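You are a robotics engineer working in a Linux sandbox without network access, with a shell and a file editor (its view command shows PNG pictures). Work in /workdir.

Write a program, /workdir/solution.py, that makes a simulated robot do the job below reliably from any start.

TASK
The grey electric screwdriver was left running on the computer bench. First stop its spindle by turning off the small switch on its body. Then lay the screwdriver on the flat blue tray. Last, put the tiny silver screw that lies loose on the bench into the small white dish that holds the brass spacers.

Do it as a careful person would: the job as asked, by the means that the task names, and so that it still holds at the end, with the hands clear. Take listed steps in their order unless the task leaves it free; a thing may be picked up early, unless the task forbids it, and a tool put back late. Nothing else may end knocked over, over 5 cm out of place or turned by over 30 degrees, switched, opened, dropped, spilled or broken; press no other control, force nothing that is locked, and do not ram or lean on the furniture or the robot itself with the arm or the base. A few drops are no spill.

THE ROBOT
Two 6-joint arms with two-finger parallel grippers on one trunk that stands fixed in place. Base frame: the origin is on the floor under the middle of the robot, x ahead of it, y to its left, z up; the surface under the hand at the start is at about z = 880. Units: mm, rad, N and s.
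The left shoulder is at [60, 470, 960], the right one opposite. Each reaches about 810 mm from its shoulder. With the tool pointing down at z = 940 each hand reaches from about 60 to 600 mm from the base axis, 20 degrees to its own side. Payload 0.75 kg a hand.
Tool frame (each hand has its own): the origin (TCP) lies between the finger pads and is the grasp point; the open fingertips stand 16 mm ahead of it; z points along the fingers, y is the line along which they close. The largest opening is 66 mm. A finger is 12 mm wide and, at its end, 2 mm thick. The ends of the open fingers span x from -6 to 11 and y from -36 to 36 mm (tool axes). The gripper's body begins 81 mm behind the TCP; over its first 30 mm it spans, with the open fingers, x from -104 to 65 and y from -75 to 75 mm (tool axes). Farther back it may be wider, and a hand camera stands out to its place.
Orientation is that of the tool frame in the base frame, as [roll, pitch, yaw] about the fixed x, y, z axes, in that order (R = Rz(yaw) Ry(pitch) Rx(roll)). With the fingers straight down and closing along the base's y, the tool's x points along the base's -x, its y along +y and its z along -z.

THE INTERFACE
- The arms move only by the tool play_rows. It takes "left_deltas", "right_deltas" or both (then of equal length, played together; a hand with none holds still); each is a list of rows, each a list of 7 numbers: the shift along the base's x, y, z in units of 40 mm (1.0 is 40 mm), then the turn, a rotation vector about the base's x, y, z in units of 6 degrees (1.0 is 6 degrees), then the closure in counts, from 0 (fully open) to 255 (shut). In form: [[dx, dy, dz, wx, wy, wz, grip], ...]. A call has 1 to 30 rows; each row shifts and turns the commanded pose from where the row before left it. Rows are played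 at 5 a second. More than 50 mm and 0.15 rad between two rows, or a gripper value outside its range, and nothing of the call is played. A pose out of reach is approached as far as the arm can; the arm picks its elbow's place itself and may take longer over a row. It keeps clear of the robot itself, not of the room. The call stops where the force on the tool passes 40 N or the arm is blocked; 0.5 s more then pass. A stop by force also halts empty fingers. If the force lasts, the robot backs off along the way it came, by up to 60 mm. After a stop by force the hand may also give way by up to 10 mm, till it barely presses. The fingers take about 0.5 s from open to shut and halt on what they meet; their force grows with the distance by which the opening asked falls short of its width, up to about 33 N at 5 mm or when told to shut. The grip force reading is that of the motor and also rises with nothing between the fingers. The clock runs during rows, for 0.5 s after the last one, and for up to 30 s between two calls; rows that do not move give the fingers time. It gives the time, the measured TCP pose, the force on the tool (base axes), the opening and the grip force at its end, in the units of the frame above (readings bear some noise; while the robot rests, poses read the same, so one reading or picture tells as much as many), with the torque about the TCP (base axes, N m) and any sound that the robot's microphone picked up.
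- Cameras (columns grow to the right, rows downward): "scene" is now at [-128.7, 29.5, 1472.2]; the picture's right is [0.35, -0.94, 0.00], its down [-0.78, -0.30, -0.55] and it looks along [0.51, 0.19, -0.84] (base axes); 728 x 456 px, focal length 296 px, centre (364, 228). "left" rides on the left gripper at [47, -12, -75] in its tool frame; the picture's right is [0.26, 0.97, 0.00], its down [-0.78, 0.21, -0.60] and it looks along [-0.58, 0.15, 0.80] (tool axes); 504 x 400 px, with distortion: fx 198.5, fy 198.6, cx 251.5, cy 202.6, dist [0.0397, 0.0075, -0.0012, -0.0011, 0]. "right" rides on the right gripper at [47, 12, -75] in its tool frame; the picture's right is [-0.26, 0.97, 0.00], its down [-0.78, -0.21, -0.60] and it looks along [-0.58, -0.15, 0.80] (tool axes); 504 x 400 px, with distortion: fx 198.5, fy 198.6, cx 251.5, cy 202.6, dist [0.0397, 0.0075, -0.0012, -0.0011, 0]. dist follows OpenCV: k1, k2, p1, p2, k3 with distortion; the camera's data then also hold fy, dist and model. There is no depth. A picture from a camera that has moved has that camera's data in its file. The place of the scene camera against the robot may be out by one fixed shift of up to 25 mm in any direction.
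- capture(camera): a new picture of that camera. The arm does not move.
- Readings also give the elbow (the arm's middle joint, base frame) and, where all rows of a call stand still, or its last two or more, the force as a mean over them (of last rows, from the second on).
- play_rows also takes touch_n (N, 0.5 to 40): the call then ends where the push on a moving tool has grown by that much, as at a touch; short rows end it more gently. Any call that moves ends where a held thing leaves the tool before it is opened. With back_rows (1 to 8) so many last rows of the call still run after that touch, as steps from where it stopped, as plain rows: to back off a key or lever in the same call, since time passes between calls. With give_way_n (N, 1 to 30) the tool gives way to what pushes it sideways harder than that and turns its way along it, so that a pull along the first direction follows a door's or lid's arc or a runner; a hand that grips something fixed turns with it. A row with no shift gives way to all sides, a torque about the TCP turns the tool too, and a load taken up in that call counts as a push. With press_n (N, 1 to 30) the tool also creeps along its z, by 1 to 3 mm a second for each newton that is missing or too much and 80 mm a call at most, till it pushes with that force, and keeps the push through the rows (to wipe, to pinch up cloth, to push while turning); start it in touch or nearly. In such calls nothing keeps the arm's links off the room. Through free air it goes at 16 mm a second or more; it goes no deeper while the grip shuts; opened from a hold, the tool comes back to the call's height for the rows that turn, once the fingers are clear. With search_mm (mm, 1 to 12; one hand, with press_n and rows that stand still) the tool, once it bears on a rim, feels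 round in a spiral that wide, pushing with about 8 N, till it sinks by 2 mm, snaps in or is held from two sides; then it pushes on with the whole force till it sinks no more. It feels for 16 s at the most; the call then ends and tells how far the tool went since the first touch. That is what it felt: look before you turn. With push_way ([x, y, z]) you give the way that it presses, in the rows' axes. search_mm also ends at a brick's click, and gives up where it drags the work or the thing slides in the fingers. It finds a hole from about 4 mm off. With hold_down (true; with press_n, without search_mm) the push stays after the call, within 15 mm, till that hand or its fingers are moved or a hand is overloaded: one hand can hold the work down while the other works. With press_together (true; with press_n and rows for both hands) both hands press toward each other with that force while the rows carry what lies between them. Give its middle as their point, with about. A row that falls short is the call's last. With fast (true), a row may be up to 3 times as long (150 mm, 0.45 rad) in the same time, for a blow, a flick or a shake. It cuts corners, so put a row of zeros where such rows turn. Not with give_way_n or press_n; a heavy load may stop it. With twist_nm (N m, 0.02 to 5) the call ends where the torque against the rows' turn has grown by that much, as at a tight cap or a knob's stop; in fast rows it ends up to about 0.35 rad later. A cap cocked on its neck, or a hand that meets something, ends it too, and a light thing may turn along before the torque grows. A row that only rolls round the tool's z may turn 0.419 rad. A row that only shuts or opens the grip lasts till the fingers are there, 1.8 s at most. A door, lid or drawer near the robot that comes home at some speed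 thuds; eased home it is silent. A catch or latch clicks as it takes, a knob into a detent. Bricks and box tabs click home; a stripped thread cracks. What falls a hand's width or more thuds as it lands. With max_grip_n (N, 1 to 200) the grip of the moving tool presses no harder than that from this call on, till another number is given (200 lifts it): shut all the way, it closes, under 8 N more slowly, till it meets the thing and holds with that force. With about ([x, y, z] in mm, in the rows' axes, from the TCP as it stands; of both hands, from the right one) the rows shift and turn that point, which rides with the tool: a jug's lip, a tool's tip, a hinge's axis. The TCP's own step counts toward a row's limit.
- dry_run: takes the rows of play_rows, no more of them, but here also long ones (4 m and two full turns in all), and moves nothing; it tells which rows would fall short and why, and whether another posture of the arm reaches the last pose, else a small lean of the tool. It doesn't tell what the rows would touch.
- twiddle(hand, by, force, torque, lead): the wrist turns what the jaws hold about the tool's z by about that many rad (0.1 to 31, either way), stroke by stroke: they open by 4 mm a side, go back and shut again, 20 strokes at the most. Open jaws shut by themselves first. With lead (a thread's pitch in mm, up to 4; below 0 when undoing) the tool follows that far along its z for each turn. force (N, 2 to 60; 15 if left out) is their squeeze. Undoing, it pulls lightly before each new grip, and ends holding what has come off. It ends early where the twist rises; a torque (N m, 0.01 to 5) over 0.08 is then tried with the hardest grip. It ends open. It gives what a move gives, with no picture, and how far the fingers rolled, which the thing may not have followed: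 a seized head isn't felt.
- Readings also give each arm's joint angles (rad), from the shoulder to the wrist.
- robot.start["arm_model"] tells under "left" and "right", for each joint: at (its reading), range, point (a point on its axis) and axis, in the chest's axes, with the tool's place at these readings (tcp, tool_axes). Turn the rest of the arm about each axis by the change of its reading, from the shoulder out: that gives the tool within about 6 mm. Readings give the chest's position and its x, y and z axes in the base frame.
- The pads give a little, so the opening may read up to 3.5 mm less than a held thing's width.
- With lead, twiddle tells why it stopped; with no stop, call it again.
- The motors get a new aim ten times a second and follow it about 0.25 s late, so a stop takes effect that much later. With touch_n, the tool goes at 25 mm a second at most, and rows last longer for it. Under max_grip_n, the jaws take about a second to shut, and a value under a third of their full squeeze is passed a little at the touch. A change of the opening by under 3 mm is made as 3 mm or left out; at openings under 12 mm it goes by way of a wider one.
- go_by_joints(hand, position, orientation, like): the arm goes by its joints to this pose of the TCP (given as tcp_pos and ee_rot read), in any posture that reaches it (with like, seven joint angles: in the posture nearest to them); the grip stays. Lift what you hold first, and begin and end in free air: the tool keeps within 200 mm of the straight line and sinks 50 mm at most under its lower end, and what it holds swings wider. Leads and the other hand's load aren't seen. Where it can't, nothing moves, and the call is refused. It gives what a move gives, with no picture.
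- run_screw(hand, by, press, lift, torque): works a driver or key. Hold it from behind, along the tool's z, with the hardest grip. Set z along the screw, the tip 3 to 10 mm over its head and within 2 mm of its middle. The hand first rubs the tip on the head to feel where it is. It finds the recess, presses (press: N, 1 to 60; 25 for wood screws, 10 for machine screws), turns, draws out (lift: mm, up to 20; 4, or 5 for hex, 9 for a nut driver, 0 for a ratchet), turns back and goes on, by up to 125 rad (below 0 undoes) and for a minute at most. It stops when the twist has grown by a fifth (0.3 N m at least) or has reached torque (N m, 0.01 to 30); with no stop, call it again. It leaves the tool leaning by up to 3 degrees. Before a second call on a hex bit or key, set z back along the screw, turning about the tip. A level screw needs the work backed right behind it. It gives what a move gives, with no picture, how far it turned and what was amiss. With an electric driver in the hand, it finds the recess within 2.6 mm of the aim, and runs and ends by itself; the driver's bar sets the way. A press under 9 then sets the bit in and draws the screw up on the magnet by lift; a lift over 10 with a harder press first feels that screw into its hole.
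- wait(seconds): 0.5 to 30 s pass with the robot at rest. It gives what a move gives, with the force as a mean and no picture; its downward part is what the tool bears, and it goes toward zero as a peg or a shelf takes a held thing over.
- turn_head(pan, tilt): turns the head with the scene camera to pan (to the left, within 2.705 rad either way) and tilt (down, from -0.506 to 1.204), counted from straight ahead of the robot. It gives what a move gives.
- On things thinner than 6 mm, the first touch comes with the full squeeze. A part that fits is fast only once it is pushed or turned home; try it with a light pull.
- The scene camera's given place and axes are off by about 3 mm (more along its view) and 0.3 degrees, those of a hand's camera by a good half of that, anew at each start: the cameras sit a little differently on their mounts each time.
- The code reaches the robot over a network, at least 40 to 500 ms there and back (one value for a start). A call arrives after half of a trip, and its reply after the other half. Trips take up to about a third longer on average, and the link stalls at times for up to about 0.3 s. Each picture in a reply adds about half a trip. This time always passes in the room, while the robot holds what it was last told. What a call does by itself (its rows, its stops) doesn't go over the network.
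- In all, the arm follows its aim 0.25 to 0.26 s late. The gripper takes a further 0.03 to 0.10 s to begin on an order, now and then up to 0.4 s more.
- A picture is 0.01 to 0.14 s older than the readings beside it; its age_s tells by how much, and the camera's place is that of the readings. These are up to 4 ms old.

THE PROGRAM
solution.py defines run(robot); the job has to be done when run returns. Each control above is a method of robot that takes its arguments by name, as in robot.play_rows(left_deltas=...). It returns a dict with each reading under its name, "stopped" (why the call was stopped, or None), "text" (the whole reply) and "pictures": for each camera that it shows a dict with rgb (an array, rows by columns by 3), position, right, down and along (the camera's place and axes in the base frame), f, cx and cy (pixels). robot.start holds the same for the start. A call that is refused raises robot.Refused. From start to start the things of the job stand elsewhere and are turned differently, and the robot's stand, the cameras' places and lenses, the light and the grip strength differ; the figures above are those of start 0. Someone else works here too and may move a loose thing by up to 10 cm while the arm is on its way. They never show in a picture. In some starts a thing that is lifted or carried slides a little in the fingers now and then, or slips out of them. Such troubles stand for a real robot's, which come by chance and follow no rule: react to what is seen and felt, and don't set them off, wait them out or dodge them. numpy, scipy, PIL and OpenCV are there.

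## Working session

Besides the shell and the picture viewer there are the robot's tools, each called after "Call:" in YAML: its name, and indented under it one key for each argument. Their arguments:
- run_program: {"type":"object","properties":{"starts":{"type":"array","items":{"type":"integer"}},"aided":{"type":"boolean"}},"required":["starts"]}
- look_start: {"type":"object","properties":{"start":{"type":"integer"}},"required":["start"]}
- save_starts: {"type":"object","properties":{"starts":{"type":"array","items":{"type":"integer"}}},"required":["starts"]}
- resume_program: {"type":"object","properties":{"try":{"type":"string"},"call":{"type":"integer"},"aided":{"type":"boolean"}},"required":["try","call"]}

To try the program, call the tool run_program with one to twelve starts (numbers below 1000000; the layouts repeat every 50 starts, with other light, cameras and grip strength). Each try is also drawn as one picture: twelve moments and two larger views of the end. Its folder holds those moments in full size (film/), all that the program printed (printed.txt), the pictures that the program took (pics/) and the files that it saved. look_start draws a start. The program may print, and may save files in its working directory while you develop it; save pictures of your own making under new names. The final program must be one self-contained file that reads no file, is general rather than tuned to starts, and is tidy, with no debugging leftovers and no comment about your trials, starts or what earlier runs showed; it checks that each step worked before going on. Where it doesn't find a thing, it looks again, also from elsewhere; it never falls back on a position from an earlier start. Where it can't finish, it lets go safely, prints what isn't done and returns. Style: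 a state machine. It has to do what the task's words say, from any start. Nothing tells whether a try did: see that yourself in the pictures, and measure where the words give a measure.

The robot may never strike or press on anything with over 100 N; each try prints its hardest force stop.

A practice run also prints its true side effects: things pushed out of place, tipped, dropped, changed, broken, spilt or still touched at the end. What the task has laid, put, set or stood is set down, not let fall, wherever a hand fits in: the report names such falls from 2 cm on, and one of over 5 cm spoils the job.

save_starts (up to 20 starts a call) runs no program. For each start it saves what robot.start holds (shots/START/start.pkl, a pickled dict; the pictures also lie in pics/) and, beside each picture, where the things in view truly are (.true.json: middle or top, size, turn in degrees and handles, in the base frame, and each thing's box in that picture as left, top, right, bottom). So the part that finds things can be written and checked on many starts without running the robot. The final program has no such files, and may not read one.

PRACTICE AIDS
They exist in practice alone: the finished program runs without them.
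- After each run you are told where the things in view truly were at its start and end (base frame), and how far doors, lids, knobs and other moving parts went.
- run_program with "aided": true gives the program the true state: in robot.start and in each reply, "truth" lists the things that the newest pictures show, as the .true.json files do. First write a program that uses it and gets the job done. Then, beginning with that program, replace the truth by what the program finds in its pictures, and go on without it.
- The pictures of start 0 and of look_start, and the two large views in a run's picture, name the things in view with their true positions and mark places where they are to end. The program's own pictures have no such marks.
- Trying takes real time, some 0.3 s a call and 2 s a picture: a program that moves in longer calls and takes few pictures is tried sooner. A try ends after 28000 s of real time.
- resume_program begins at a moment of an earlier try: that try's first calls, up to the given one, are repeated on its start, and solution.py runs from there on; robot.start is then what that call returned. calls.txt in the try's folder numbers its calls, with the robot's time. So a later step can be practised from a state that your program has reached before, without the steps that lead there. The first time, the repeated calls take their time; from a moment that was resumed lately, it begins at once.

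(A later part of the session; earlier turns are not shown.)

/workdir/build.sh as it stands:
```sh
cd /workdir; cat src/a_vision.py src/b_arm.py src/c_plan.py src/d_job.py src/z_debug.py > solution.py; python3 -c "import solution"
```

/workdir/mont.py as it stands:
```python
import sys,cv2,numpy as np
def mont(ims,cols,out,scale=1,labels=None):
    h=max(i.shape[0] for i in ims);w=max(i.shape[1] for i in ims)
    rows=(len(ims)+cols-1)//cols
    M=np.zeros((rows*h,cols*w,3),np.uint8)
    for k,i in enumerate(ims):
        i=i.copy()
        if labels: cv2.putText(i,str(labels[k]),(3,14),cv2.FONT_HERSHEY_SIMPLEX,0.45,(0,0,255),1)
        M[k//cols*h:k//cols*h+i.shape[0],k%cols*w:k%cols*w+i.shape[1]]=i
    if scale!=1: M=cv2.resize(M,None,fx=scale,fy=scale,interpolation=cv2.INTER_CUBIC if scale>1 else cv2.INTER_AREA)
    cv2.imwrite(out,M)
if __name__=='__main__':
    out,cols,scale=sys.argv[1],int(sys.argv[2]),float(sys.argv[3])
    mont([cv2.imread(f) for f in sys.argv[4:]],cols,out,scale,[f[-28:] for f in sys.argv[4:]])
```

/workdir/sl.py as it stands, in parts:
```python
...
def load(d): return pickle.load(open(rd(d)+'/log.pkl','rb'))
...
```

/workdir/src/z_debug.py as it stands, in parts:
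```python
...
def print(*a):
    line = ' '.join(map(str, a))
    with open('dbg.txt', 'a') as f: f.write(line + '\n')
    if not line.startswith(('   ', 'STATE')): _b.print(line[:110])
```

Call:
run_program:
  starts: [103,107,114,121,129,136]

```text
start 103: the program ran to its end; ended at 229 s after 208 calls; force stops 0; side effects: none; picture: runs/030_start103/film.png
truly, at the start (base frame, mm): electric screwdriver switch middle [466.0, 254.0, 912.0], turned to 28.0 degrees (shut -28.0, open 28.0); electric screwdriver middle [445.0, 195.0, 893.0], turned -107.0 degrees; repair tray middle [331.0, -106.0, 887.0], turned -7.0 degrees; hex screw middle [236.0, 319.0, 884.0], turned 106.0 degrees; parts dish middle [244.0, 112.0, 887.0], turned -41.0 degrees; laptop service hatch middle [390.0, -392.0, 912.0], turned to -0.0 degrees (shut 0.0, open 110.0); laptop base middle [398.0, -430.0, 895.0], turned -90.0 degrees; patch cable middle [330.0, 430.0, 883.0]; brass board spacer middle [262.0, 117.0, 887.0], turned 12.0 degrees; network plug middle [477.0, 370.0, 886.0], turned -90.0 degrees; brass board spacer middle [263.0, 87.0, 887.0], turned 35.0 degrees; crimping press lever middle [621.0, 180.0, 1087.0], turned to -0.0 degrees (shut 0.0, open 50.0); cable lug middle [550.0, 320.0, 887.0], turned 90.0 degrees; network plug middle [477.0, 490.0, 886.0], turned -90.0 degrees; cable tester power switch middle [634.0, 387.0, 923.0], turned to -28.0 degrees (shut -28.0, open 28.0); audio lead middle [318.0, -814.0, 883.0]
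truly, at the end (base frame, mm): electric screwdriver switch middle [372.0, -66.0, 916.0], turned to -27.9 degrees (shut -28.0, open 28.0); electric screwdriver middle [309.0, -61.0, 897.0], turned 173.0 degrees; repair tray middle [331.0, -105.0, 887.0], turned -7.0 degrees; hex screw middle [242.0, 122.0, 888.0], turned 22.0 degrees; parts dish middle [241.0, 114.0, 887.0], turned -42.0 degrees; laptop service hatch middle [390.0, -392.0, 912.0], turned to -0.0 degrees (shut 0.0, open 110.0); patch cable middle [330.0, 430.0, 883.0]; laptop base middle [398.0, -430.0, 895.0], turned -90.0 degrees; network plug middle [477.0, 370.0, 886.0], turned -90.0 degrees; network plug middle [477.0, 490.0, 886.0], turned -90.0 degrees; hard disk middle [300.0, 730.0, 965.0], turned -90.0 degrees; hard disk middle [375.0, 730.0, 965.0], turned -90.0 degrees; cable lug middle [550.0, 320.0, 887.0], turned 90.0 degrees; brass board spacer middle [224.0, 138.0, 887.0], turned -35.0 degrees; brass board spacer middle [259.0, 119.0, 887.0], turned 11.0 degrees; disk rack middle [338.0, 730.0, 911.0], turned -90.0 degrees
truly, parts that move: electric screwdriver switch turns from -28 (shut) to 28 (open) degrees: 28 at the start, -28 to 28 on the way, -27.9 at the end; laptop service hatch turns from 0 (shut) to 110 (open) degrees: -0 at the start, -0 to -0 on the way, -0 at the end; crimping press lever turns from 0 (shut) to 50 (open) degrees: -0 at the start, -0 to -0 on the way, -0 at the end; cable tester power switch turns from -28 (shut) to 28 (open) degrees: -28 at the start, -28 to -28 on the way, -28 at the end
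Trouble: the screwdriver has moved
Done: the screwdriver is off and on the tray, the screw is in the dish.
calls 208 pics 32 clock 228.3

start 107: the program ran to its end; ended at 181 s after 184 calls; force stops 0; side effects: none; picture: runs/030_start107/film.png
truly, at the start (base frame, mm): electric screwdriver switch middle [413.0, 141.0, 912.0], turned to 28.0 degrees (shut -28.0, open 28.0); electric screwdriver middle [418.0, 203.0, 893.0], turned 88.0 degrees; repair tray middle [384.0, -61.0, 887.0], turned -152.0 degrees; hex screw middle [369.0, 285.0, 884.0], turned 105.0 degrees; parts dish middle [295.0, 257.0, 887.0], turned -82.0 degrees; patch cable middle [380.0, 480.0, 883.0]; brass board spacer middle [297.0, 287.0, 887.0], turned -75.0 degrees; brass board spacer middle [312.0, 249.0, 887.0], turned -29.0 degrees; network plug middle [527.0, 420.0, 886.0], turned -90.0 degrees; laptop service hatch middle [440.0, -342.0, 912.0], turned to -0.0 degrees (shut 0.0, open 110.0); laptop base middle [448.0, -380.0, 895.0], turned -90.0 degrees; cable lug middle [600.0, 370.0, 887.0], turned 90.0 degrees; network plug middle [527.0, 540.0, 886.0], turned -90.0 degrees; crimping press lever middle [671.0, 230.0, 1087.0], turned to -0.0 degrees (shut 0.0, open 50.0); cable tester power switch middle [684.0, 437.0, 923.0], turned to -28.0 degrees (shut -28.0, open 28.0); audio lead middle [368.0, -764.0, 883.0]
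truly, at the end (base frame, mm): electric screwdriver switch middle [324.0, -64.0, 916.0], turned to -28.0 degrees (shut -28.0, open 28.0); electric screwdriver middle [368.0, -20.0, 897.0], turned 42.0 degrees; repair tray middle [380.0, -48.0, 887.0], turned -153.0 degrees; hex screw middle [305.0, 270.0, 888.0], turned 49.0 degrees; parts dish middle [295.0, 260.0, 887.0], turned -82.0 degrees; patch cable middle [380.0, 480.0, 883.0]; laptop service hatch middle [440.0, -342.0, 912.0], turned to -0.0 degrees (shut 0.0, open 110.0); brass board spacer middle [297.0, 289.0, 887.0], turned -75.0 degrees; brass board spacer middle [281.0, 264.0, 887.0], turned -52.0 degrees; laptop base middle [448.0, -380.0, 895.0], turned -90.0 degrees; brass board spacer middle [311.0, 252.0, 887.0], turned -29.0 degrees; brass board spacer middle [293.0, 228.0, 887.0], turned -6.0 degrees; network plug middle [527.0, 420.0, 886.0], turned -90.0 degrees; network plug middle [527.0, 540.0, 886.0], turned -90.0 degrees; cable lug middle [600.0, 370.0, 887.0], turned 90.0 degrees; hard disk middle [350.0, 780.0, 965.0], turned -90.0 degrees
truly, parts that move: electric screwdriver switch turns from -28 (shut) to 28 (open) degrees: 28 at the start, -28 to 28 on the way, -28 at the end; laptop service hatch turns from 0 (shut) to 110 (open) degrees: -0 at the start, -0 to -0 on the way, -0 at the end; crimping press lever turns from 0 (shut) to 50 (open) degrees: -0 at the start, -0 to -0 on the way, -0 at the end; cable tester power switch turns from -28 (shut) to 28 (open) degrees: -28 at the start, -28 to -28 on the way, -28 at the end
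Done: the screwdriver is off and on the tray, the screw is in the dish.
calls 184 pics 28 clock 180.3

start 114: the program ran to its end; ended at 233 s after 202 calls; force stops 0; side effects: none; picture: runs/030_start114/film.png
truly, at the start (base frame, mm): electric screwdriver switch middle [430.0, 320.0, 912.0], turned to 28.0 degrees (shut -28.0, open 28.0); electric screwdriver middle [428.0, 258.0, 893.0], turned -89.0 degrees; repair tray middle [411.0, -22.0, 887.0], turned 0.0 degrees; hex screw middle [293.0, 318.0, 884.0], turned -83.0 degrees; parts dish middle [325.0, 205.0, 887.0], turned -114.0 degrees; patch cable middle [380.0, 480.0, 883.0]; laptop service hatch middle [440.0, -342.0, 912.0], turned to -0.0 degrees (shut 0.0, open 110.0); laptop base middle [448.0, -380.0, 895.0], turned -90.0 degrees; brass board spacer middle [343.0, 229.0, 887.0], turned -107.0 degrees; brass board spacer middle [316.0, 216.0, 887.0], turned -84.0 degrees; network plug middle [527.0, 420.0, 886.0], turned -90.0 degrees; brass board spacer middle [335.0, 189.0, 887.0], turned -62.0 degrees; brass board spacer middle [306.0, 179.0, 887.0], turned -39.0 degrees; network plug middle [527.0, 540.0, 886.0], turned -90.0 degrees; cable lug middle [600.0, 370.0, 887.0], turned 90.0 degrees; audio lead middle [368.0, -764.0, 883.0]
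truly, at the end (base frame, mm): electric screwdriver switch middle [339.0, -13.0, 916.0], turned to -28.0 degrees (shut -28.0, open 28.0); electric screwdriver middle [399.0, 5.0, 897.0], turned 14.0 degrees; repair tray middle [411.0, -22.0, 887.0], turned 0.0 degrees; hex screw middle [334.0, 217.0, 888.0], turned -155.0 degrees; parts dish middle [321.0, 207.0, 887.0], turned -114.0 degrees; laptop service hatch middle [440.0, -342.0, 912.0], turned to -0.0 degrees (shut 0.0, open 110.0); patch cable middle [380.0, 480.0, 883.0]; laptop base middle [448.0, -380.0, 895.0], turned -90.0 degrees; brass board spacer middle [339.0, 231.0, 887.0], turned -107.0 degrees; brass board spacer middle [312.0, 219.0, 887.0], turned -85.0 degrees; brass board spacer middle [331.0, 192.0, 887.0], turned -62.0 degrees; brass board spacer middle [303.0, 182.0, 887.0], turned -39.0 degrees; network plug middle [527.0, 420.0, 886.0], turned -90.0 degrees; network plug middle [527.0, 540.0, 886.0], turned -90.0 degrees; hard disk middle [350.0, 780.0, 965.0], turned -90.0 degrees; cable lug middle [600.0, 370.0, 887.0], turned 90.0 degrees
truly, parts that move: electric screwdriver switch turns from -28 (shut) to 28 (open) degrees: 28 at the start, -28 to 28 on the way, -28 at the end; laptop service hatch turns from 0 (shut) to 110 (open) degrees: -0 at the start, -0 to -0 on the way, -0 at the end; crimping press lever turns from 0 (shut) to 50 (open) degrees: -0 at the start, -0 to -0 on the way, -0 at the end; air duster switch turns from -28 (shut) to 28 (open) degrees: -28 at the start, -28 to -28 on the way, -28 at the end; cable tester power switch turns from -28 (shut) to 28 (open) degrees: -28 at the start, -28 to -28 on the way, -28 at the end
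Trouble: the screwdriver has moved
Done: the screwdriver is off and on the tray, the screw is in the dish.
calls 202 pics 32 clock 232.2

start 121: the program ran to its end; ended at 302 s after 281 calls; force stops 0; side effects: none; picture: runs/030_start121/film.png
truly, at the start (base frame, mm): electric screwdriver middle [499.0, 198.0, 893.0], turned 90.0 degrees; repair tray middle [435.0, -97.0, 887.0], turned -10.0 degrees; hex screw middle [427.0, 285.0, 884.0], turned 116.0 degrees; parts dish middle [396.0, 113.0, 887.0], turned -160.0 degrees; brass board spacer middle [365.0, 108.0, 887.0], turned -84.0 degrees; brass board spacer middle [392.0, 95.0, 887.0], turned -107.0 degrees; brass board spacer middle [398.0, 127.0, 887.0], turned -130.0 degrees; laptop service hatch middle [440.0, -342.0, 912.0], turned to -0.0 degrees (shut 0.0, open 110.0); patch cable middle [380.0, 480.0, 883.0]; crimping press lever middle [671.0, 230.0, 1087.0], turned to -0.0 degrees (shut 0.0, open 50.0); network plug middle [527.0, 420.0, 886.0], turned -90.0 degrees; laptop base middle [448.0, -380.0, 895.0], turned -90.0 degrees; air duster switch middle [714.0, -55.0, 1055.0], turned to -28.0 degrees (shut -28.0, open 28.0); cable lug middle [600.0, 370.0, 887.0], turned 90.0 degrees
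truly, at the end (base frame, mm): electric screwdriver switch middle [370.0, -103.0, 916.0], turned to -28.0 degrees (shut -28.0, open 28.0); electric screwdriver middle [432.0, -95.0, 897.0], turned 4.0 degrees; repair tray middle [431.0, -100.0, 887.0], turned -11.0 degrees; hex screw middle [422.0, 130.0, 888.0], turned 59.0 degrees; parts dish middle [396.0, 113.0, 887.0], turned -160.0 degrees; patch cable middle [380.0, 480.0, 883.0]; laptop service hatch middle [440.0, -342.0, 912.0], turned to -0.0 degrees (shut 0.0, open 110.0); laptop base middle [448.0, -380.0, 895.0], turned -90.0 degrees; network plug middle [527.0, 420.0, 886.0], turned -90.0 degrees; network plug middle [527.0, 540.0, 886.0], turned -90.0 degrees; hard disk middle [350.0, 780.0, 965.0], turned -90.0 degrees; brass board spacer middle [398.0, 127.0, 887.0], turned -130.0 degrees; cable lug middle [600.0, 370.0, 887.0], turned 90.0 degrees; brass board spacer middle [365.0, 108.0, 887.0], turned -84.0 degrees; hard disk middle [425.0, 780.0, 965.0], turned -90.0 degrees; brass board spacer middle [426.0, 116.0, 887.0], turned -153.0 degrees
truly, parts that move: laptop service hatch turns from 0 (shut) to 110 (open) degrees: -0 at the start, -0 to -0 on the way, -0 at the end; crimping press lever turns from 0 (shut) to 50 (open) degrees: -0 at the start, -0 to -0 on the way, -0 at the end; air duster switch turns from -28 (shut) to 28 (open) degrees: -28 at the start, -28 to -28 on the way, -28 at the end; cable tester power switch turns from -28 (shut) to 28 (open) degrees: -28 at the start, -28 to -28 on the way, -28 at the end; electric screwdriver switch turns from -28 (shut) to 28 (open) degrees: 28 at the start, -28 to 28 on the way, -28 at the end
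Trouble: the screw has moved
Done: the screwdriver is off and on the tray, the screw is in the dish.
calls 281 pics 40 clock 301.6

start 129: the program ran to its end; ended at 281 s after 257 calls; force stops 0; side effects: none; picture: runs/030_start129/film.png
truly, at the start (base frame, mm): electric screwdriver switch middle [508.0, 297.0, 912.0], turned to 28.0 degrees (shut -28.0, open 28.0); electric screwdriver middle [498.0, 236.0, 893.0], turned -96.0 degrees; repair tray middle [504.0, -80.0, 887.0], turned -176.0 degrees; hex screw middle [437.0, 326.0, 884.0], turned 137.0 degrees; parts dish middle [346.0, 176.0, 887.0], turned 116.0 degrees; brass board spacer middle [338.0, 207.0, 887.0], turned -168.0 degrees; brass board spacer middle [328.0, 178.0, 887.0], turned 169.0 degrees; brass board spacer middle [360.0, 176.0, 887.0], turned 146.0 degrees; brass board spacer middle [353.0, 147.0, 887.0], turned 123.0 degrees; laptop service hatch middle [440.0, -342.0, 912.0], turned to -0.0 degrees (shut 0.0, open 110.0); laptop base middle [448.0, -380.0, 895.0], turned -90.0 degrees; patch cable middle [380.0, 480.0, 883.0]; network plug middle [527.0, 420.0, 886.0], turned -90.0 degrees; crimping press lever middle [671.0, 230.0, 1087.0], turned to -0.0 degrees (shut 0.0, open 50.0); cable lug middle [600.0, 370.0, 887.0], turned 90.0 degrees; network plug middle [527.0, 540.0, 886.0], turned -90.0 degrees
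truly, at the end (base frame, mm): electric screwdriver switch middle [439.0, -110.0, 916.0], turned to -28.0 degrees (shut -28.0, open 28.0); electric screwdriver middle [501.0, -102.0, 897.0], turned 4.0 degrees; repair tray middle [504.0, -80.0, 887.0], turned -176.0 degrees; hex screw middle [326.0, 192.0, 888.0], turned 70.0 degrees; parts dish middle [346.0, 176.0, 887.0], turned 116.0 degrees; patch cable middle [380.0, 480.0, 883.0]; laptop service hatch middle [440.0, -342.0, 912.0], turned to -0.0 degrees (shut 0.0, open 110.0); laptop base middle [448.0, -380.0, 895.0], turned -90.0 degrees; brass board spacer middle [338.0, 206.0, 887.0], turned -168.0 degrees; network plug middle [527.0, 420.0, 886.0], turned -90.0 degrees; brass board spacer middle [328.0, 178.0, 887.0], turned 169.0 degrees; brass board spacer middle [361.0, 176.0, 887.0], turned 146.0 degrees; network plug middle [527.0, 540.0, 886.0], turned -90.0 degrees; brass board spacer middle [353.0, 147.0, 887.0], turned 123.0 degrees; hard disk middle [350.0, 780.0, 965.0], turned -90.0 degrees; cable lug middle [600.0, 370.0, 887.0], turned 90.0 degrees
truly, parts that move: electric screwdriver switch turns from -28 (shut) to 28 (open) degrees: 28 at the start, -28 to 28 on the way, -28 at the end; laptop service hatch turns from 0 (shut) to 110 (open) degrees: -0 at the start, -0 to -0 on the way, -0 at the end; crimping press lever turns from 0 (shut) to 50 (open) degrees: -0 at the start, -0 to -0 on the way, -0 at the end; cable tester power switch turns from -28 (shut) to 28 (open) degrees: -28 at the start, -28 to -28 on the way, -28 at the end; disk copier power switch turns from -28 (shut) to 28 (open) degrees: -28 at the start, -28 to -28 on the way, -28 at the end
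Trouble: the right arm fell short
Trouble: the screw has moved
Trouble: the screw has moved
Done: the screwdriver is off and on the tray, the screw is in the dish.
calls 257 pics 44 clock 280.8

start 136: the program ran to its end; ended at 230 s after 249 calls; force stops 0; side effects: none; picture: runs/030_start136/film.png
truly, at the start (base frame, mm): electric screwdriver switch middle [437.0, 120.0, 912.0], turned to 28.0 degrees (shut -28.0, open 28.0); electric screwdriver middle [440.0, 182.0, 893.0], turned 90.0 degrees; repair tray middle [437.0, -115.0, 887.0], turned -12.0 degrees; hex screw middle [372.0, 200.0, 884.0], turned -154.0 degrees; parts dish middle [289.0, 166.0, 887.0], turned 29.0 degrees; brass board spacer middle [291.0, 184.0, 887.0], turned 82.0 degrees; brass board spacer middle [260.0, 158.0, 887.0], turned 36.0 degrees; brass board spacer middle [319.0, 175.0, 887.0], turned 105.0 degrees; brass board spacer middle [289.0, 152.0, 887.0], turned 59.0 degrees; laptop service hatch middle [390.0, -392.0, 912.0], turned to -0.0 degrees (shut 0.0, open 110.0); laptop base middle [398.0, -430.0, 895.0], turned -90.0 degrees; patch cable middle [330.0, 430.0, 883.0]; crimping press lever middle [621.0, 180.0, 1087.0], turned to -0.0 degrees (shut 0.0, open 50.0); network plug middle [477.0, 370.0, 886.0], turned -90.0 degrees; cable lug middle [550.0, 320.0, 887.0], turned 90.0 degrees; network plug middle [477.0, 490.0, 886.0], turned -90.0 degrees
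truly, at the end (base frame, mm): electric screwdriver switch middle [375.0, -122.0, 916.0], turned to -28.0 degrees (shut -28.0, open 28.0); electric screwdriver middle [437.0, -114.0, 897.0], turned 4.0 degrees; repair tray middle [437.0, -115.0, 887.0], turned -12.0 degrees; hex screw middle [272.0, 170.0, 888.0], turned -93.0 degrees; parts dish middle [290.0, 165.0, 887.0], turned 29.0 degrees; patch cable middle [330.0, 430.0, 883.0]; laptop service hatch middle [390.0, -392.0, 912.0], turned to -0.0 degrees (shut 0.0, open 110.0); laptop base middle [398.0, -430.0, 895.0], turned -90.0 degrees; network plug middle [477.0, 370.0, 886.0], turned -90.0 degrees; network plug middle [477.0, 490.0, 886.0], turned -90.0 degrees; brass board spacer middle [291.0, 183.0, 887.0], turned 82.0 degrees; brass board spacer middle [320.0, 174.0, 887.0], turned 105.0 degrees; hard disk middle [300.0, 730.0, 965.0], turned -90.0 degrees; brass board spacer middle [261.0, 156.0, 887.0], turned 36.0 degrees; brass board spacer middle [290.0, 150.0, 887.0], turned 59.0 degrees; hard disk middle [375.0, 730.0, 965.0], turned -90.0 degrees
truly, parts that move: electric screwdriver switch turns from -28 (shut) to 28 (open) degrees: 28 at the start, -28 to 28 on the way, -28 at the end; laptop service hatch turns from 0 (shut) to 110 (open) degrees: -0 at the start, -0 to -0 on the way, -0 at the end; crimping press lever turns from 0 (shut) to 50 (open) degrees: -0 at the start, -0 to -0 on the way, -0 at the end; cable tester power switch turns from -28 (shut) to 28 (open) degrees: -28 at the start, -28 to -28 on the way, -28 at the end; air duster switch turns from -28 (shut) to 28 (open) degrees: -28 at the start, -28 to -28 on the way, -28 at the end
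Trouble: the screwdriver has moved
Done: the screwdriver is off and on the tray, the screw is in the dish.
calls 249 pics 39 clock 229.9
```

```bash
cd /workdir && cut -c1-200 runs/030_start129/dbg.txt; echo; cut -c1-200 runs/030_start121/dbg.txt | tail -42
```

```text
STATE survey 0.0
STATE take_driver 4.0
   pick left 0.0 (-0.0, array([ 0.3, -0. ])) 0.0
   identify 0.0 0.96+1.00 0.88+0.00 0.90+0.33 0.62+0.00 0.82+0.36 0.88+0.08 0.88+0.00 0.82+0.89 0.96+1.00 0.88+0.00 0.90+0.31 0.55+0.00 0.83+0.35 0.88+0.08 0.88+0.00 0.55+0.91 0.96+1.00 0.88+0.00 0.90
   unmoved True 0.91
   fit [-4.8 -1.8 -0.5] 3 0.98
   fit [-0.8  0.9  0.9] 3 0.93
   grip 25.4 [-20.1   0.    7.2] [ 27.  -16.7   0. ] 876
STATE go_on_with_driver 29.1
   held [-0.6  0.3  1.6] [ 0.   0.4 -0. ] 0.85 lean 0.33
STATE show_switch 29.1
   show 1.5 [420. 164. 933.] 65
   held [-1.3  0.9  0.1] [ 0.1  0.5 -0.1] 0.9 lean 0.43
STATE flip_switch 47.0
   air 0.66 (array([15.9, 15.2, -0.9]), array([-0.7, -1.3, -5.2]))
   air 0.8 (array([0.8, 4.1, 5. ]), array([-0.3, -0.7,  0.6]))
   air 0.85 (array([-1.2,  0.5,  0.3]), array([-0.1,  0.3, -0.3]))
   leans [0.36000001430511475, 0.07999999821186066, 0.20000000298023224]
   heard click call 56
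   sweep 0,0/-3 0,0/1 5,1/1 8,2/2 9,2/2 10,2/2 10,2/2 11,1/2 12,0/2 12,-0/2 13,-0/3 13,-1/5 27,-0/3 25.6
Trouble: the right arm fell short
STATE recover 64.5
STATE go_on_with_driver 70.6
   held [-1.7  0.3  0.5] [ 0.  -6.4  0.1] 0.84 lean -0.34
STATE lay_driver 70.6
STATE pass_driver 70.6
   pass 3.0 [264.  36. 893.] 90 0.0
   down 10.3/6 9.9/8 8.5/8 7.5/11 7.5/15 [ 0.3 -0.5  7.5] 8.1
STATE survey 94.1
STATE take_driver 101.4
   pick right 0.9 (-0.0, array([-0.2, -0. ])) 0.0
   identify 0.0 0.93+1.00 0.89+0.08 0.88+0.09 0.76+0.14 0.79+0.14 0.89+0.30 0.90+0.23 0.81+0.72 0.93+1.00 0.89+0.08 0.88+0.09 0.77+0.14 0.79+0.14 0.89+0.30 0.90+0.23 0.81+0.72 0.93+1.00 0.89+0.08 0.88
   unmoved True 0.93
   fit [-3.5 -0.4  2.4] 2 0.94
   fit [-2.5  0.9 -0.1] 4 0.93
   grip 25.4 [-20.2   0.1   6. ] [15.1 -4.5  0. ] 879
STATE go_on_with_driver 124.3
   held [  0.4   0.5 -10.8] [-0.  -2.2 -0.1] 0.93 lean -0.38
STATE lay_driver 124.3
   lay 1.1 [489.6 -86.2 897. ] 4 9
   held [-1.7 -0.4 -1.8] [ 0.   0.1 -0.1] 0.86 lean -0.21
   tray [ 8.7 -7.6  1.5] 0.8
   down 4.0/7 3.9/6 2.4/6 2.4/12 2.3/14 [0.7 0.3 2.5] 4.1
STATE survey 151.5
STATE seek_screw 156.6
   lookout [245. 240.] 0.58 [241.3 203.9]
STATE take_screw 161.7
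   see 0.51 [-4.8  8.6] -7
   see 0.51 [-2.7 14.2] -4
   gap 14.4 [ 4. -2.  0.] 16
   see 0.39 [-0.2 20.6] 1
   there 0.0
Trouble: the screw has moved
STATE recover 170.5
STATE survey 172.9
STATE seek_screw 179.6
   lookout [245. 240.] 0.59 [242.3 202.8]
STATE take_screw 184.4
   see 0.5 [-2.3 11.5] -3
   see 0.5 [-3.4 17.4] -1
   gap 14.2 [ 4. -2.  0.] 16
   see 0.55 [-0.1 18. ] 0
   see 0.29 [10.4  6. ] 178
   there 0.0
Trouble: the screw has moved
STATE recover 195.1
STATE survey 197.5
STATE seek_screw 203.1
   lookout [245. 240.] 0.63 [241.4 202.8]
   lookout [245. 240.] 0.52 [429.5 333.9]
STATE take_screw 208.0
   see 0.81 [ 12.3 -10.7] 4
   see 0.75 [-2.5 -1.2] -2
   gap 0.0 [4. 0. 0.] 24
   see 0.75 [-1.4  0.2] -1
   there 0.8235294117647058
   down 6.5/6 3.9/6 1.6/7 1.5/9 1.4/13 [-0.6 -0.   1.5] 5.5
   pinch 6.5 879.1
STATE place_screw 237.6
   dish [  4.  -16.1   0.5] 0.95
   drop -4.4 [30. 14. -3.]
   down 5.2/6 3.2/6 1.6/6 0.7/10 0.6/17 [ 0.3 -1.   0.7] 2.7
STATE check_dish 271.3
   dish [  3.5 -18.1   1.2] 0.94
   steel 80.25
STATE survey 275.8
Done: the screwdriver is off and on the tray, the screw is in the dish.
calls 257 pics 44 clock 280.8

   unmoved True 0.91
   fit [-0.3 -2.9  0.6] 1 0.96
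   fit [ 0.5 -0.  -1.1] 1 0.9
   grip 25.3 [-18.8  -0.4   6.9] [-6.9 15.3  0. ] 882
STATE go_on_with_driver 159.1
   held [-3.2 -1.2 -1.1] [ 0.1  0.5 -0.3] 0.79 lean -0.74
STATE lay_driver 159.1
   lay 1.0 [432.5 -90.8 897. ] 5 0
   held [1.1 0.5 1.7] [ 0.1 -0.1 -0.1] 0.79 lean -0.67
   tray [-1.5  0.9 -0.4] 0.77
   down 2.5/7 1.1/8 0.8/10 0.9/13 0.8/15 [1.1 0.9 0.9] 6.6
STATE survey 201.6
STATE seek_screw 207.0
   lookout [245. 240.] 0.71 [415.4 262.7]
STATE take_screw 212.2
   see 0.82 [10.1 10.5] -1
   gap 0.0 [4. 0. 0.] 24
   see 0.33 [12.6 27. ] -164
   there 0.0
Trouble: the screw has moved
STATE recover 222.3
STATE survey 224.9
STATE seek_screw 229.8
   lookout [425. 240.] 0.79 [392.3 209.2]
STATE take_screw 234.9
   see 0.81 [-0.9 -2.5] -2
   see 0.79 [0.1 2.6] -1
   gap 0.0 [4. 0. 0.] 24
   see 0.8 [-0.3  0.9] 2
   there 0.865546218487395
   down 5.9/5 3.5/6 1.7/6 -0.3/6 -0.5/13 [ 0.4  0.8 -0.3] 2.1
   pinch 6.4 881.8
STATE place_screw 259.0
   dish [ -2.5 -10.5   3.4] 0.87
   drop -6.2 [28. 14. -3.]
   down 2.9/3 1.5/3 1.0/2 0.1/8 0.1/10 [ 0.1 -1.   0.3] 1.0
STATE check_dish 292.6
   dish [ -3.  -11.7   4.4] 0.99
   steel 111.5
STATE survey 296.0
Done: the screwdriver is off and on the tray, the screw is in the dish.
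calls 281 pics 40 clock 301.6
```

View /workdir/runs/030_start129/film.png

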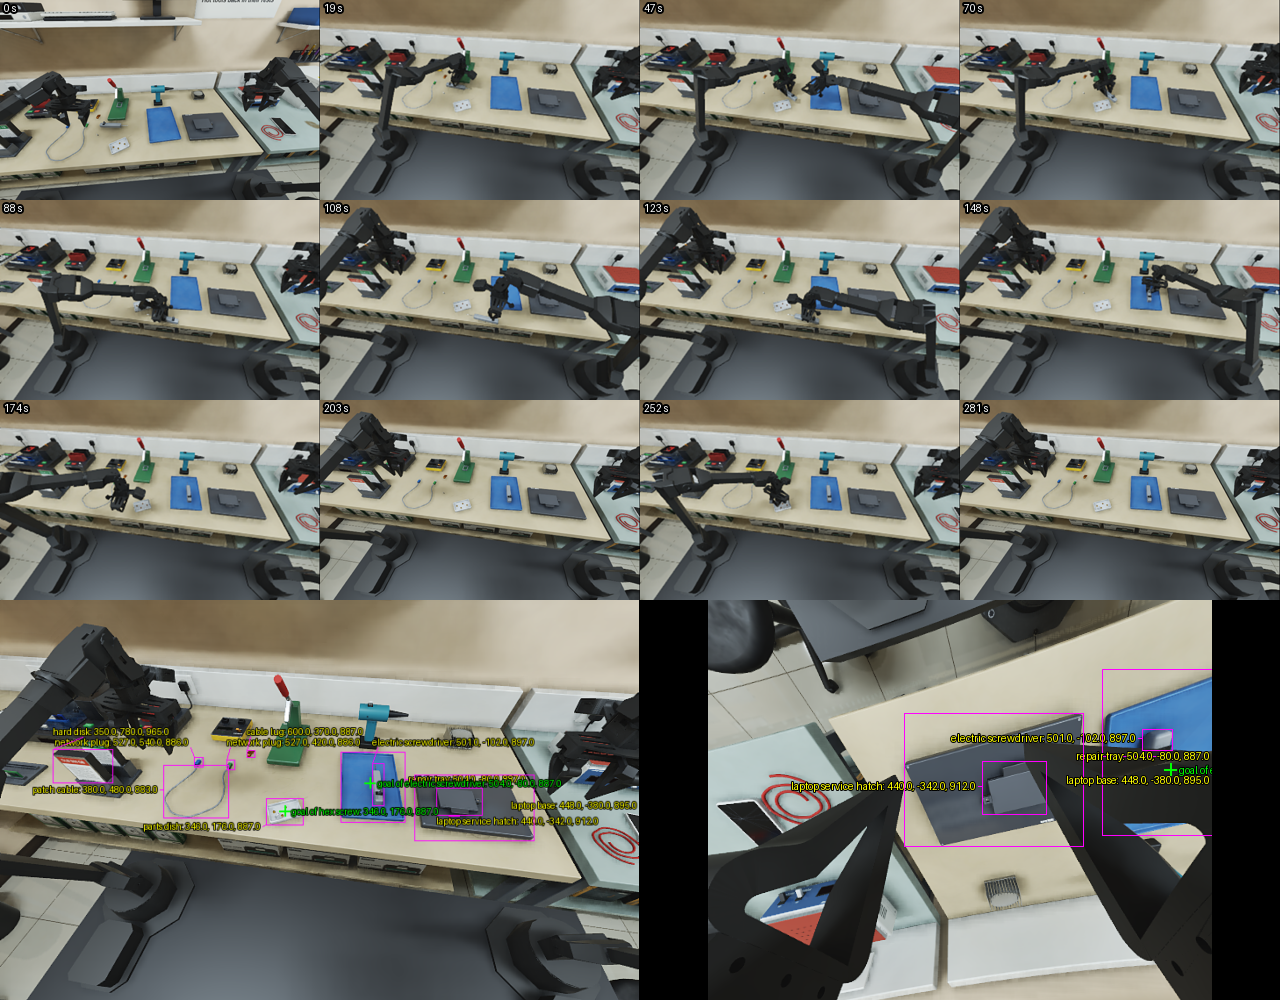

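```bash
cd /workdir && cat sl.py && awk '$1>=42 && $1<=68' runs/030_start129/moves.txt | cut -c1-170; python3 - <<'E'
import pickle
L=pickle.load(open('runs/030_start129/log.pkl','rb'))
for i,e in enumerate(L): print(i,e['n'],e['side'],e['tag'])
E
```

```text
import pickle,sys,glob,cv2
from mont import mont
def rd(d): return sorted(glob.glob(f'runs/{d}') or glob.glob(f'runs/{d}*'))[-1] if not d.startswith('s') else sorted(glob.glob(f'runs/*_start{d[1:]}'))[-1]
def load(d): return pickle.load(open(rd(d)+'/log.pkl','rb'))
if __name__=='__main__':
    d,sel,cols,sc=sys.argv[1],sys.argv[2],int(sys.argv[3]),float(sys.argv[4]);ims=[];lab=[]
    for dd in d.split(','):
      for i,e in enumerate(load(dd)):
        if sel=='all' or (sel=='hand' and e['side']!='scene') or str(i) in sel.split(',') or any(t in e['tag'] for t in sel.split(',') if not t.isdigit()):
            ims.append(e['pic']['rgb'][:,:,::-1]);lab.append(f"{dd} {i} {e['tag']} n{e['n']}")
    mont(ims,cols,'v/a.png',sc,lab)
42 move/flip_switch r cmd [ 4.2 17.4 -6.6] rows 1 pos [380.1 117.3 972.1] F [-10 -19   1] open 44.0
44 move/flip_switch r cmd [ 2.4  5.4 -8.9] rows 1 pos [382.4 122.  963.3] F [ -8 -20   1] open 44.0
45 flip_switch/run r cmd [ 3.7 -1.6 -0.4] rows 1 pos [383.2 123.3 963.3] F [-12 -19   1] open 44.0
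46 flip_switch/run r cmd [ 3.2 -2.5 -0.4] rows 1 pos [387.5 121.3 963.9] F [ -7 -10   3] open 44.0
47 flip_switch/run r cmd [ 3.  -2.7 -1.1] rows 1 pos [390.7 120.4 964.5] F [0 3 5] open 44.0
48 flip_switch/run r cmd [ 2.7 -3.2 -1.7] rows 1 pos [391.8 119.6 964.7] F [2 8 6] open 44.2
49 flip_switch/run r cmd [ 2.8 -3.  -1.9] rows 1 pos [391.9 119.2 964. ] F [ 5 12  6] open 44.4
50 flip_switch/run r cmd [ 2.9 -2.8 -1.6] rows 1 pos [392.4 118.7 963.1] F [ 7 16  5] open 44.5
51 flip_switch/run r cmd [ 2.8 -3.1 -1.4] rows 1 pos [392.9 117.7 962. ] F [ 8 17  6] open 44.8
52 flip_switch/run r cmd [ 2.9 -2.9 -1. ] rows 1 pos [393.4 116.7 960.6] F [ 8 18  4] open 44.9
53 flip_switch/run r cmd [ 3.2 -2.4 -0.4] rows 1 pos [393.5 116.  960. ] F [ 6 15  4] open 45.0
54 flip_switch/run r cmd [ 3.4 -2.1 -0. ] rows 1 pos [394.3 115.2 959.7] F [ 6 16  1] open 45.2
55 flip_switch/run r cmd [ 3.5 -2.   0.1] rows 1 pos [395.  114.6 959.5] F [ 2 14  2] open 45.4
56 flip_switch/run r cmd [ 3.3 -2.3  0.3] rows 1 pos [406.1 107.  958.6] F [0 7 5] open 44.2
57 move/flip_switch r cmd [-22.2  14.   11.3] rows 4 pos [409.6 101.6 952.8] F [ 0 -6 -4] open 43.4
58 move/park r cmd [-20.4 -34.5  24.9] rows 3 pos [380.1  76.1 970.5] F [13 20 -2] open 44.0
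59 move/park r cmd [-100.1 -496.1  179.5] rows 16 pos [ 280.6 -416.8 1171.2] F [  1   1 -10] open 44.0
60 move/lift l cmd [0.  0.  6.1] rows 1 pos [410.  147.8 925.9] F [-6  5 -7] open 25.4
63 move/lift l cmd [0. 0. 6.] rows 1 pos [410.3 147.3 930.6] F [-6  4 -8] open 25.4
64 move/carry l cmd [-0.4  1.1  2.9] rows 2 pos [411.5 148.2 929.1] F [ 16 -11  -2] open 25.4
65 move/carry l cmd [-144.4    0.     0. ] rows 9 pos [270.6 148.4 937.7] F [ 11 -11  -2] open 25.4
66 move/lift l cmd [0. 0. 6.] rows 1 pos [268.4 149.6 939.7] F [  2  -1 -11] open 25.4
67 move/lift l cmd [ 2.2 -1.2  4. ] rows 1 pos [269.4 148.6 943.7] F [  0  -2 -10] open 25.4
68 move/carry l cmd [  -3.9 -129.3  -10.2] rows 8 pos [265.9  21.5 943.2] F [-5 14 -3] open 25.4
0 4 scene survey/run
1 8 left take_driver/run
2 9 scene take_driver/run
3 11 left take_driver/run
4 17 left take_driver/run
5 27 left look_at_held/go_on_with_driver
6 35 left look_at_held/show_switch
7 39 right flip_switch/run
8 41 right flip_switch/run
9 43 right flip_switch/run
10 61 left look_at_held/go_on_with_driver
11 62 scene glance/lay_driver
12 87 scene survey/run
13 91 right take_driver/run
14 92 scene take_driver/run
15 97 right take_driver/run
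16 101 right take_driver/run
17 108 right look_at_held/go_on_with_driver
18 109 scene glance/lay_driver
19 115 right look_at_held/lay_driver
20 139 scene survey/run
21 142 left seek_screw/run
22 145 left take_screw/run
23 147 left take_screw/run
24 151 left take_screw/run
25 158 scene survey/run
26 161 left seek_screw/run
27 164 left take_screw/run
28 167 left take_screw/run
29 172 left take_screw/run
30 178 scene survey/run
31 181 left seek_screw/run
32 184 left take_screw/run
33 186 left take_screw/run
34 193 left take_screw/run
35 210 left take_screw/run
36 214 left take_screw/run
37 215 scene glance/hover_over_dish
38 219 left hover_over_dish/place_screw
39 223 left place_screw/run
40 226 left place_screw/run
41 250 scene glance/hover_over_dish
42 253 left hover_over_dish/check_dish
43 257 scene survey/run
```

```bash
cd /workdir && python3 sl.py 030_start129 21,22,23,24,31,9 3 1.0
```

```text
(no output)
```

View /workdir/v/a.png

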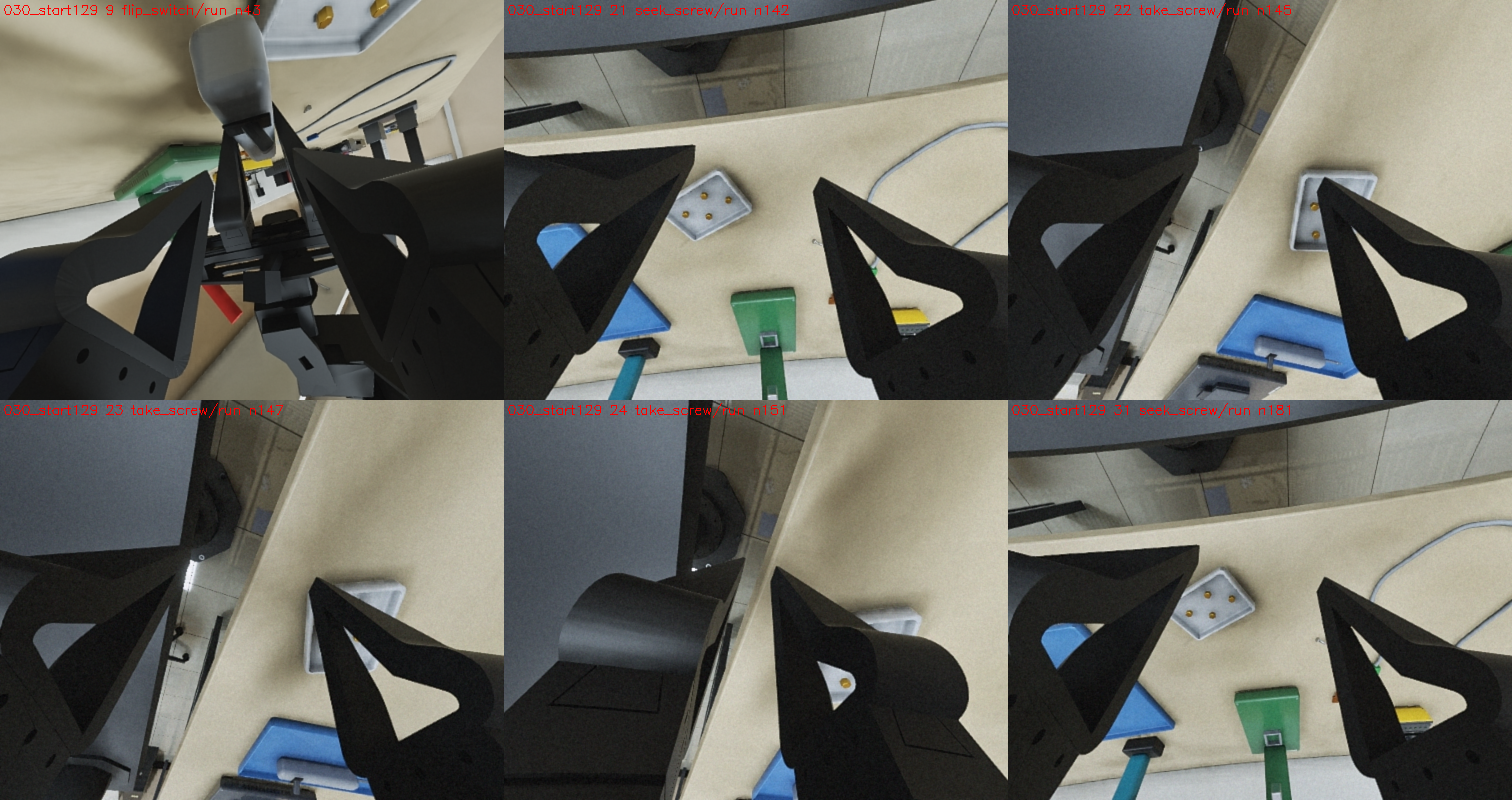

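```bash
cd /workdir && sed -n '306,313p' runs/023_start62/calls.txt; sed -i "s/^MODES = .*/MODES = {(283, 420, 1169, 284, -415, 1163): ('back', -0.2)}/" src/z_debug.py && sh build.sh; python3 - <<'E'
import pickle
s,C=pickle.load(open('runs/023_start62/calls.pkl','rb'))
for c in C:
    if 304<=c[0]<=312: print(c[0],c[1],c[2],c[4]['left_tcp_pos'],c[4]['right_tcp_pos'])
E
```

```text
306 306.9 s play_rows
307 308.7 s play_rows
308 310.1 s play_rows
309 311.5 s play_rows
310 317.5 s play_rows
311 318.6 s turn_head
312 318.7 s capture
313 321.1 s play_rows
304 play_rows ['ease_off', 'touch_down', 'set_driver_down'] [283.1, 420.4, 1169.0] [514.6, -249.6, 917.3]
305 play_rows ['ease_off', 'touch_down', 'set_driver_down'] [283.1, 420.4, 1169.0] [514.6, -249.5, 917.3]
306 play_rows ['ease_off', 'touch_down', 'set_driver_down'] [283.1, 420.4, 1169.0] [514.6, -249.5, 917.3]
307 play_rows ['set_jaws', 'let_go', 'set_driver_down'] [283.1, 420.4, 1169.0] [514.7, -249.3, 917.4]
308 play_rows ['move', 'lift', 'let_go'] [283.1, 420.4, 1169.0] [507.7, -251.8, 932.2]
309 play_rows ['move', 'park', 'survey'] [283.1, 420.4, 1169.0] [473.8, -243.5, 990.3]
310 play_rows ['move', 'park', 'survey'] [283.1, 420.4, 1169.0] [284.0, -415.4, 1162.6]
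311 turn_head ['survey', 'run', 'run'] [283.1, 420.4, 1169.0] [283.8, -415.6, 1163.0]
```

Call:
resume_program:
  try: "023_start62"
  call: 310

```text
start 62: the program ran to its end; ended at 548 s after 234 calls; force stops 0; side effects: none; picture: runs/031_start62/film.png
truly, at the start (base frame, mm): electric screwdriver switch middle [503.0, 78.0, 912.0], turned to 28.0 degrees (shut -28.0, open 28.0); electric screwdriver middle [501.0, 16.0, 893.0], turned -88.0 degrees; repair tray middle [488.0, -250.0, 887.0], turned 153.0 degrees; hex screw middle [355.0, 128.0, 884.0], turned -77.0 degrees; parts dish middle [285.0, -38.0, 887.0], turned -175.0 degrees; brass board spacer middle [276.0, -54.0, 887.0], turned -122.0 degrees; brass board spacer middle [254.0, -35.0, 887.0], turned -99.0 degrees; brass board spacer middle [314.0, -42.0, 887.0], turned -168.0 degrees; brass board spacer middle [290.0, -25.0, 887.0], turned -145.0 degrees; patch cable middle [380.0, 280.0, 883.0]; network plug middle [527.0, 220.0, 886.0], turned -90.0 degrees; cable lug middle [600.0, 170.0, 887.0], turned 90.0 degrees; crimping press lever middle [671.0, 30.0, 1087.0], turned to -0.0 degrees (shut 0.0, open 50.0); network plug middle [527.0, 340.0, 886.0], turned -90.0 degrees
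truly, at the end (base frame, mm): electric screwdriver switch middle [517.0, -331.0, 900.0], turned to -28.0 degrees (shut -28.0, open 28.0); electric screwdriver middle [486.0, -273.0, 897.0], turned 136.0 degrees; repair tray middle [481.0, -268.0, 887.0], turned 151.0 degrees; hex screw middle [303.0, -22.0, 888.0], turned -143.0 degrees; parts dish middle [283.0, -38.0, 887.0], turned -175.0 degrees; hard disk middle [350.0, 580.0, 965.0], turned -90.0 degrees; hard disk middle [425.0, 580.0, 965.0], turned -90.0 degrees; laptop service hatch middle [440.0, -542.0, 912.0], turned to -0.0 degrees (shut 0.0, open 110.0); patch cable middle [380.0, 281.0, 883.0]; disk rack middle [388.0, 580.0, 911.0], turned -90.0 degrees; laptop base middle [448.0, -580.0, 895.0], turned -90.0 degrees; network plug middle [527.0, 340.0, 886.0], turned -90.0 degrees; network plug middle [526.0, 221.0, 886.0], turned -91.0 degrees
truly, parts that move: electric screwdriver switch turns from -28 (shut) to 28 (open) degrees: 28 at the start, -28 to 28 on the way, -28 at the end; crimping press lever turns from 0 (shut) to 50 (open) degrees: -0 at the start, -0 to -0 on the way, -0 at the end; laptop service hatch turns from 0 (shut) to 110 (open) degrees: -0 at the start, -0 to -0 on the way, -0 at the end; disk copier power switch turns from -28 (shut) to 28 (open) degrees: -28 at the start, -28 to -28 on the way, -28 at the end; cable tester power switch turns from -28 (shut) to 28 (open) degrees: -28 at the start, -28 to -28 on the way, -28 at the end
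Done: the screwdriver is off and on the tray, the screw is in the dish.
calls 232 pics 38 clock 547.9
```

```bash
cd /workdir && cut -c1-220 runs/031_start62/dbg.txt
```

```text
STATE survey 317.5
STATE take_driver 319.0
   pick left 0.0 (-0.0, array([ 0.3, -0. ])) 0.0
   identify -1.5707963267948966 0.78+0.17 0.85+0.01 0.85+0.03 0.73+0.04 0.77+0.20 0.84+0.00 0.89+1.00 0.73+0.05 0.00+0.40 0.00+0.33 0.00+0.12 0.00+0.17 0.00+0.00 0.00+0.00 0.00+0.34 0.00+0.00 0.77+0.21 0.85+0.00 0.85+0.0
STATE take_driver 328.1
   pick left 0.7 (-0.0, array([ 0.1, -0. ])) 0.0
   identify -1.5707963267948966 0.79+0.28 0.85+0.00 0.88+1.00 0.79+0.11 0.79+0.10 0.85+0.00 0.85+0.01 0.79+0.00 0.15+0.34 0.69+0.00 0.17+0.65 0.11+0.12 0.57+0.15 0.62+0.00 0.59+0.00 0.35+0.00 0.79+0.28 0.85+0.00 0.88+1.0
   unmoved False 0.06
   fit [-1.   0.9  0.1] 2 0.9
   fit [ 0.1  0.1 -0. ] 3 0.93
   grip 25.5 [-19.3  -0.5   7. ] [0. 0. 0.] 877
STATE go_on_with_driver 354.6
   held [ 1.1 -4.9  1.6] [-0.   0.1  0.9] 0.85 lean -0.27
STATE show_switch 354.6
   show 1.5 [324.  212.  972.3] 70
   held [ 0.6 -0.9  4.5] [-0.   4.1 -0.1] 0.62 lean 0.05
STATE flip_switch 367.9
   air 0.7 (array([ 6.2,  9.9, 19.6]), array([-0.9, -1.3, -2. ]))
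   air 0.75 (array([ 0.9, -0.8,  0.5]), array([-1.1, -0.8, -3.1]))
   air 0.55 (array([-1.1,  0.1, -0.4]), array([-0.4, -0.4,  0.3]))
   leans [-0.27000001072883606, -0.23999999463558197, -0.25999999046325684]
   sweep 1,1/-3 25.5
   held [-1.   0.3  0.9] [ 0.   0.2 -0.1] 0.61 lean 0.13
STATE go_on_with_driver 386.0
   held [ 0.1 -0.1  0.4] [ 0.   0.1 -0. ] 0.62 lean 0.13
STATE lay_driver 386.0
STATE pass_driver 386.0
   pass 5.0 [300. 120. 893.] 70 0.0
   down 10.0/5 7.6/9 7.6/12 7.6/14 7.5/17 [-0.2  0.1  7.6] 6.2
STATE survey 405.7
STATE take_driver 411.5
   pick right 4.1 (-0.0, array([-0.4, -0. ])) 0.0
   identify -1.5707963267948966 0.71+0.32 0.80+0.23 0.87+0.94 0.80+0.46 0.73+0.17 0.81+0.00 0.81+0.21 0.62+0.79 0.70+0.34 0.81+0.23 0.85+0.94 0.80+0.45 0.74+0.17 0.82+0.00 0.81+0.21 0.60+0.79 0.71+0.32 0.81+0.23 0.87+0.9
   unmoved True 0.86
   fit [-2.4 -0.1  0.1] 2 0.89
   fit [-1.7  0.5  0.1] 2 0.92
   grip 25.5 [-19.6   0.6   7.5] [-9.9  2.2  0. ] 883
STATE go_on_with_driver 437.2
   held [-1.2 -1.1  1.2] [ 0.   0.4 -0.2] 0.79 lean -0.59
STATE lay_driver 437.2
   lay 1.0 [ 478.5 -256.1  897. ] 136 0
   held [-1.1 -0.4  1.5] [ 0.  -1.4  0. ] 0.63 lean -0.60
   tray [  8.  -16.9  -3.7] 0.75
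   down 3.5/8 3.5/9 3.6/10 3.6/12 3.6/13 [0.4 0.3 3.6] 6.5
STATE survey 467.7
STATE seek_screw 474.9
   lookout [425. 240.] 0.58 [404.7  48.7]
STATE take_screw 484.0
   see 0.75 [-8.3  4.4] 2
   see 0.79 [-0.6  1.5] 0
   gap 0.0 [4. 0. 0.] 24
   see 0.65 [ 0.3 -0.3] 3
   there 0.9831932773109243
   down 3.1/5 1.2/5 1.0/6 -1.3/6 -1.4/13 [ 0.3 -0.2 -1.4] 5.9
   pinch 6.5 882.8
   see 0.25 [  5.6 -12.4] 148
STATE place_screw 516.0
   dish [ -4.3 -11.2  -1.2] 0.81
   drop -6.3 [28. 14. -3.]
   down 7.2/6 5.0/6 3.3/6 2.8/12 2.7/14 [ 0.2 -1.1  2.7] 5.0
STATE check_dish 539.2
   dish [ -5.5 -11.3  -2.9] 0.75
   steel 177.25
STATE survey 542.3
Done: the screwdriver is off and on the tray, the screw is in the dish.
calls 232 pics 38 clock 547.9
```

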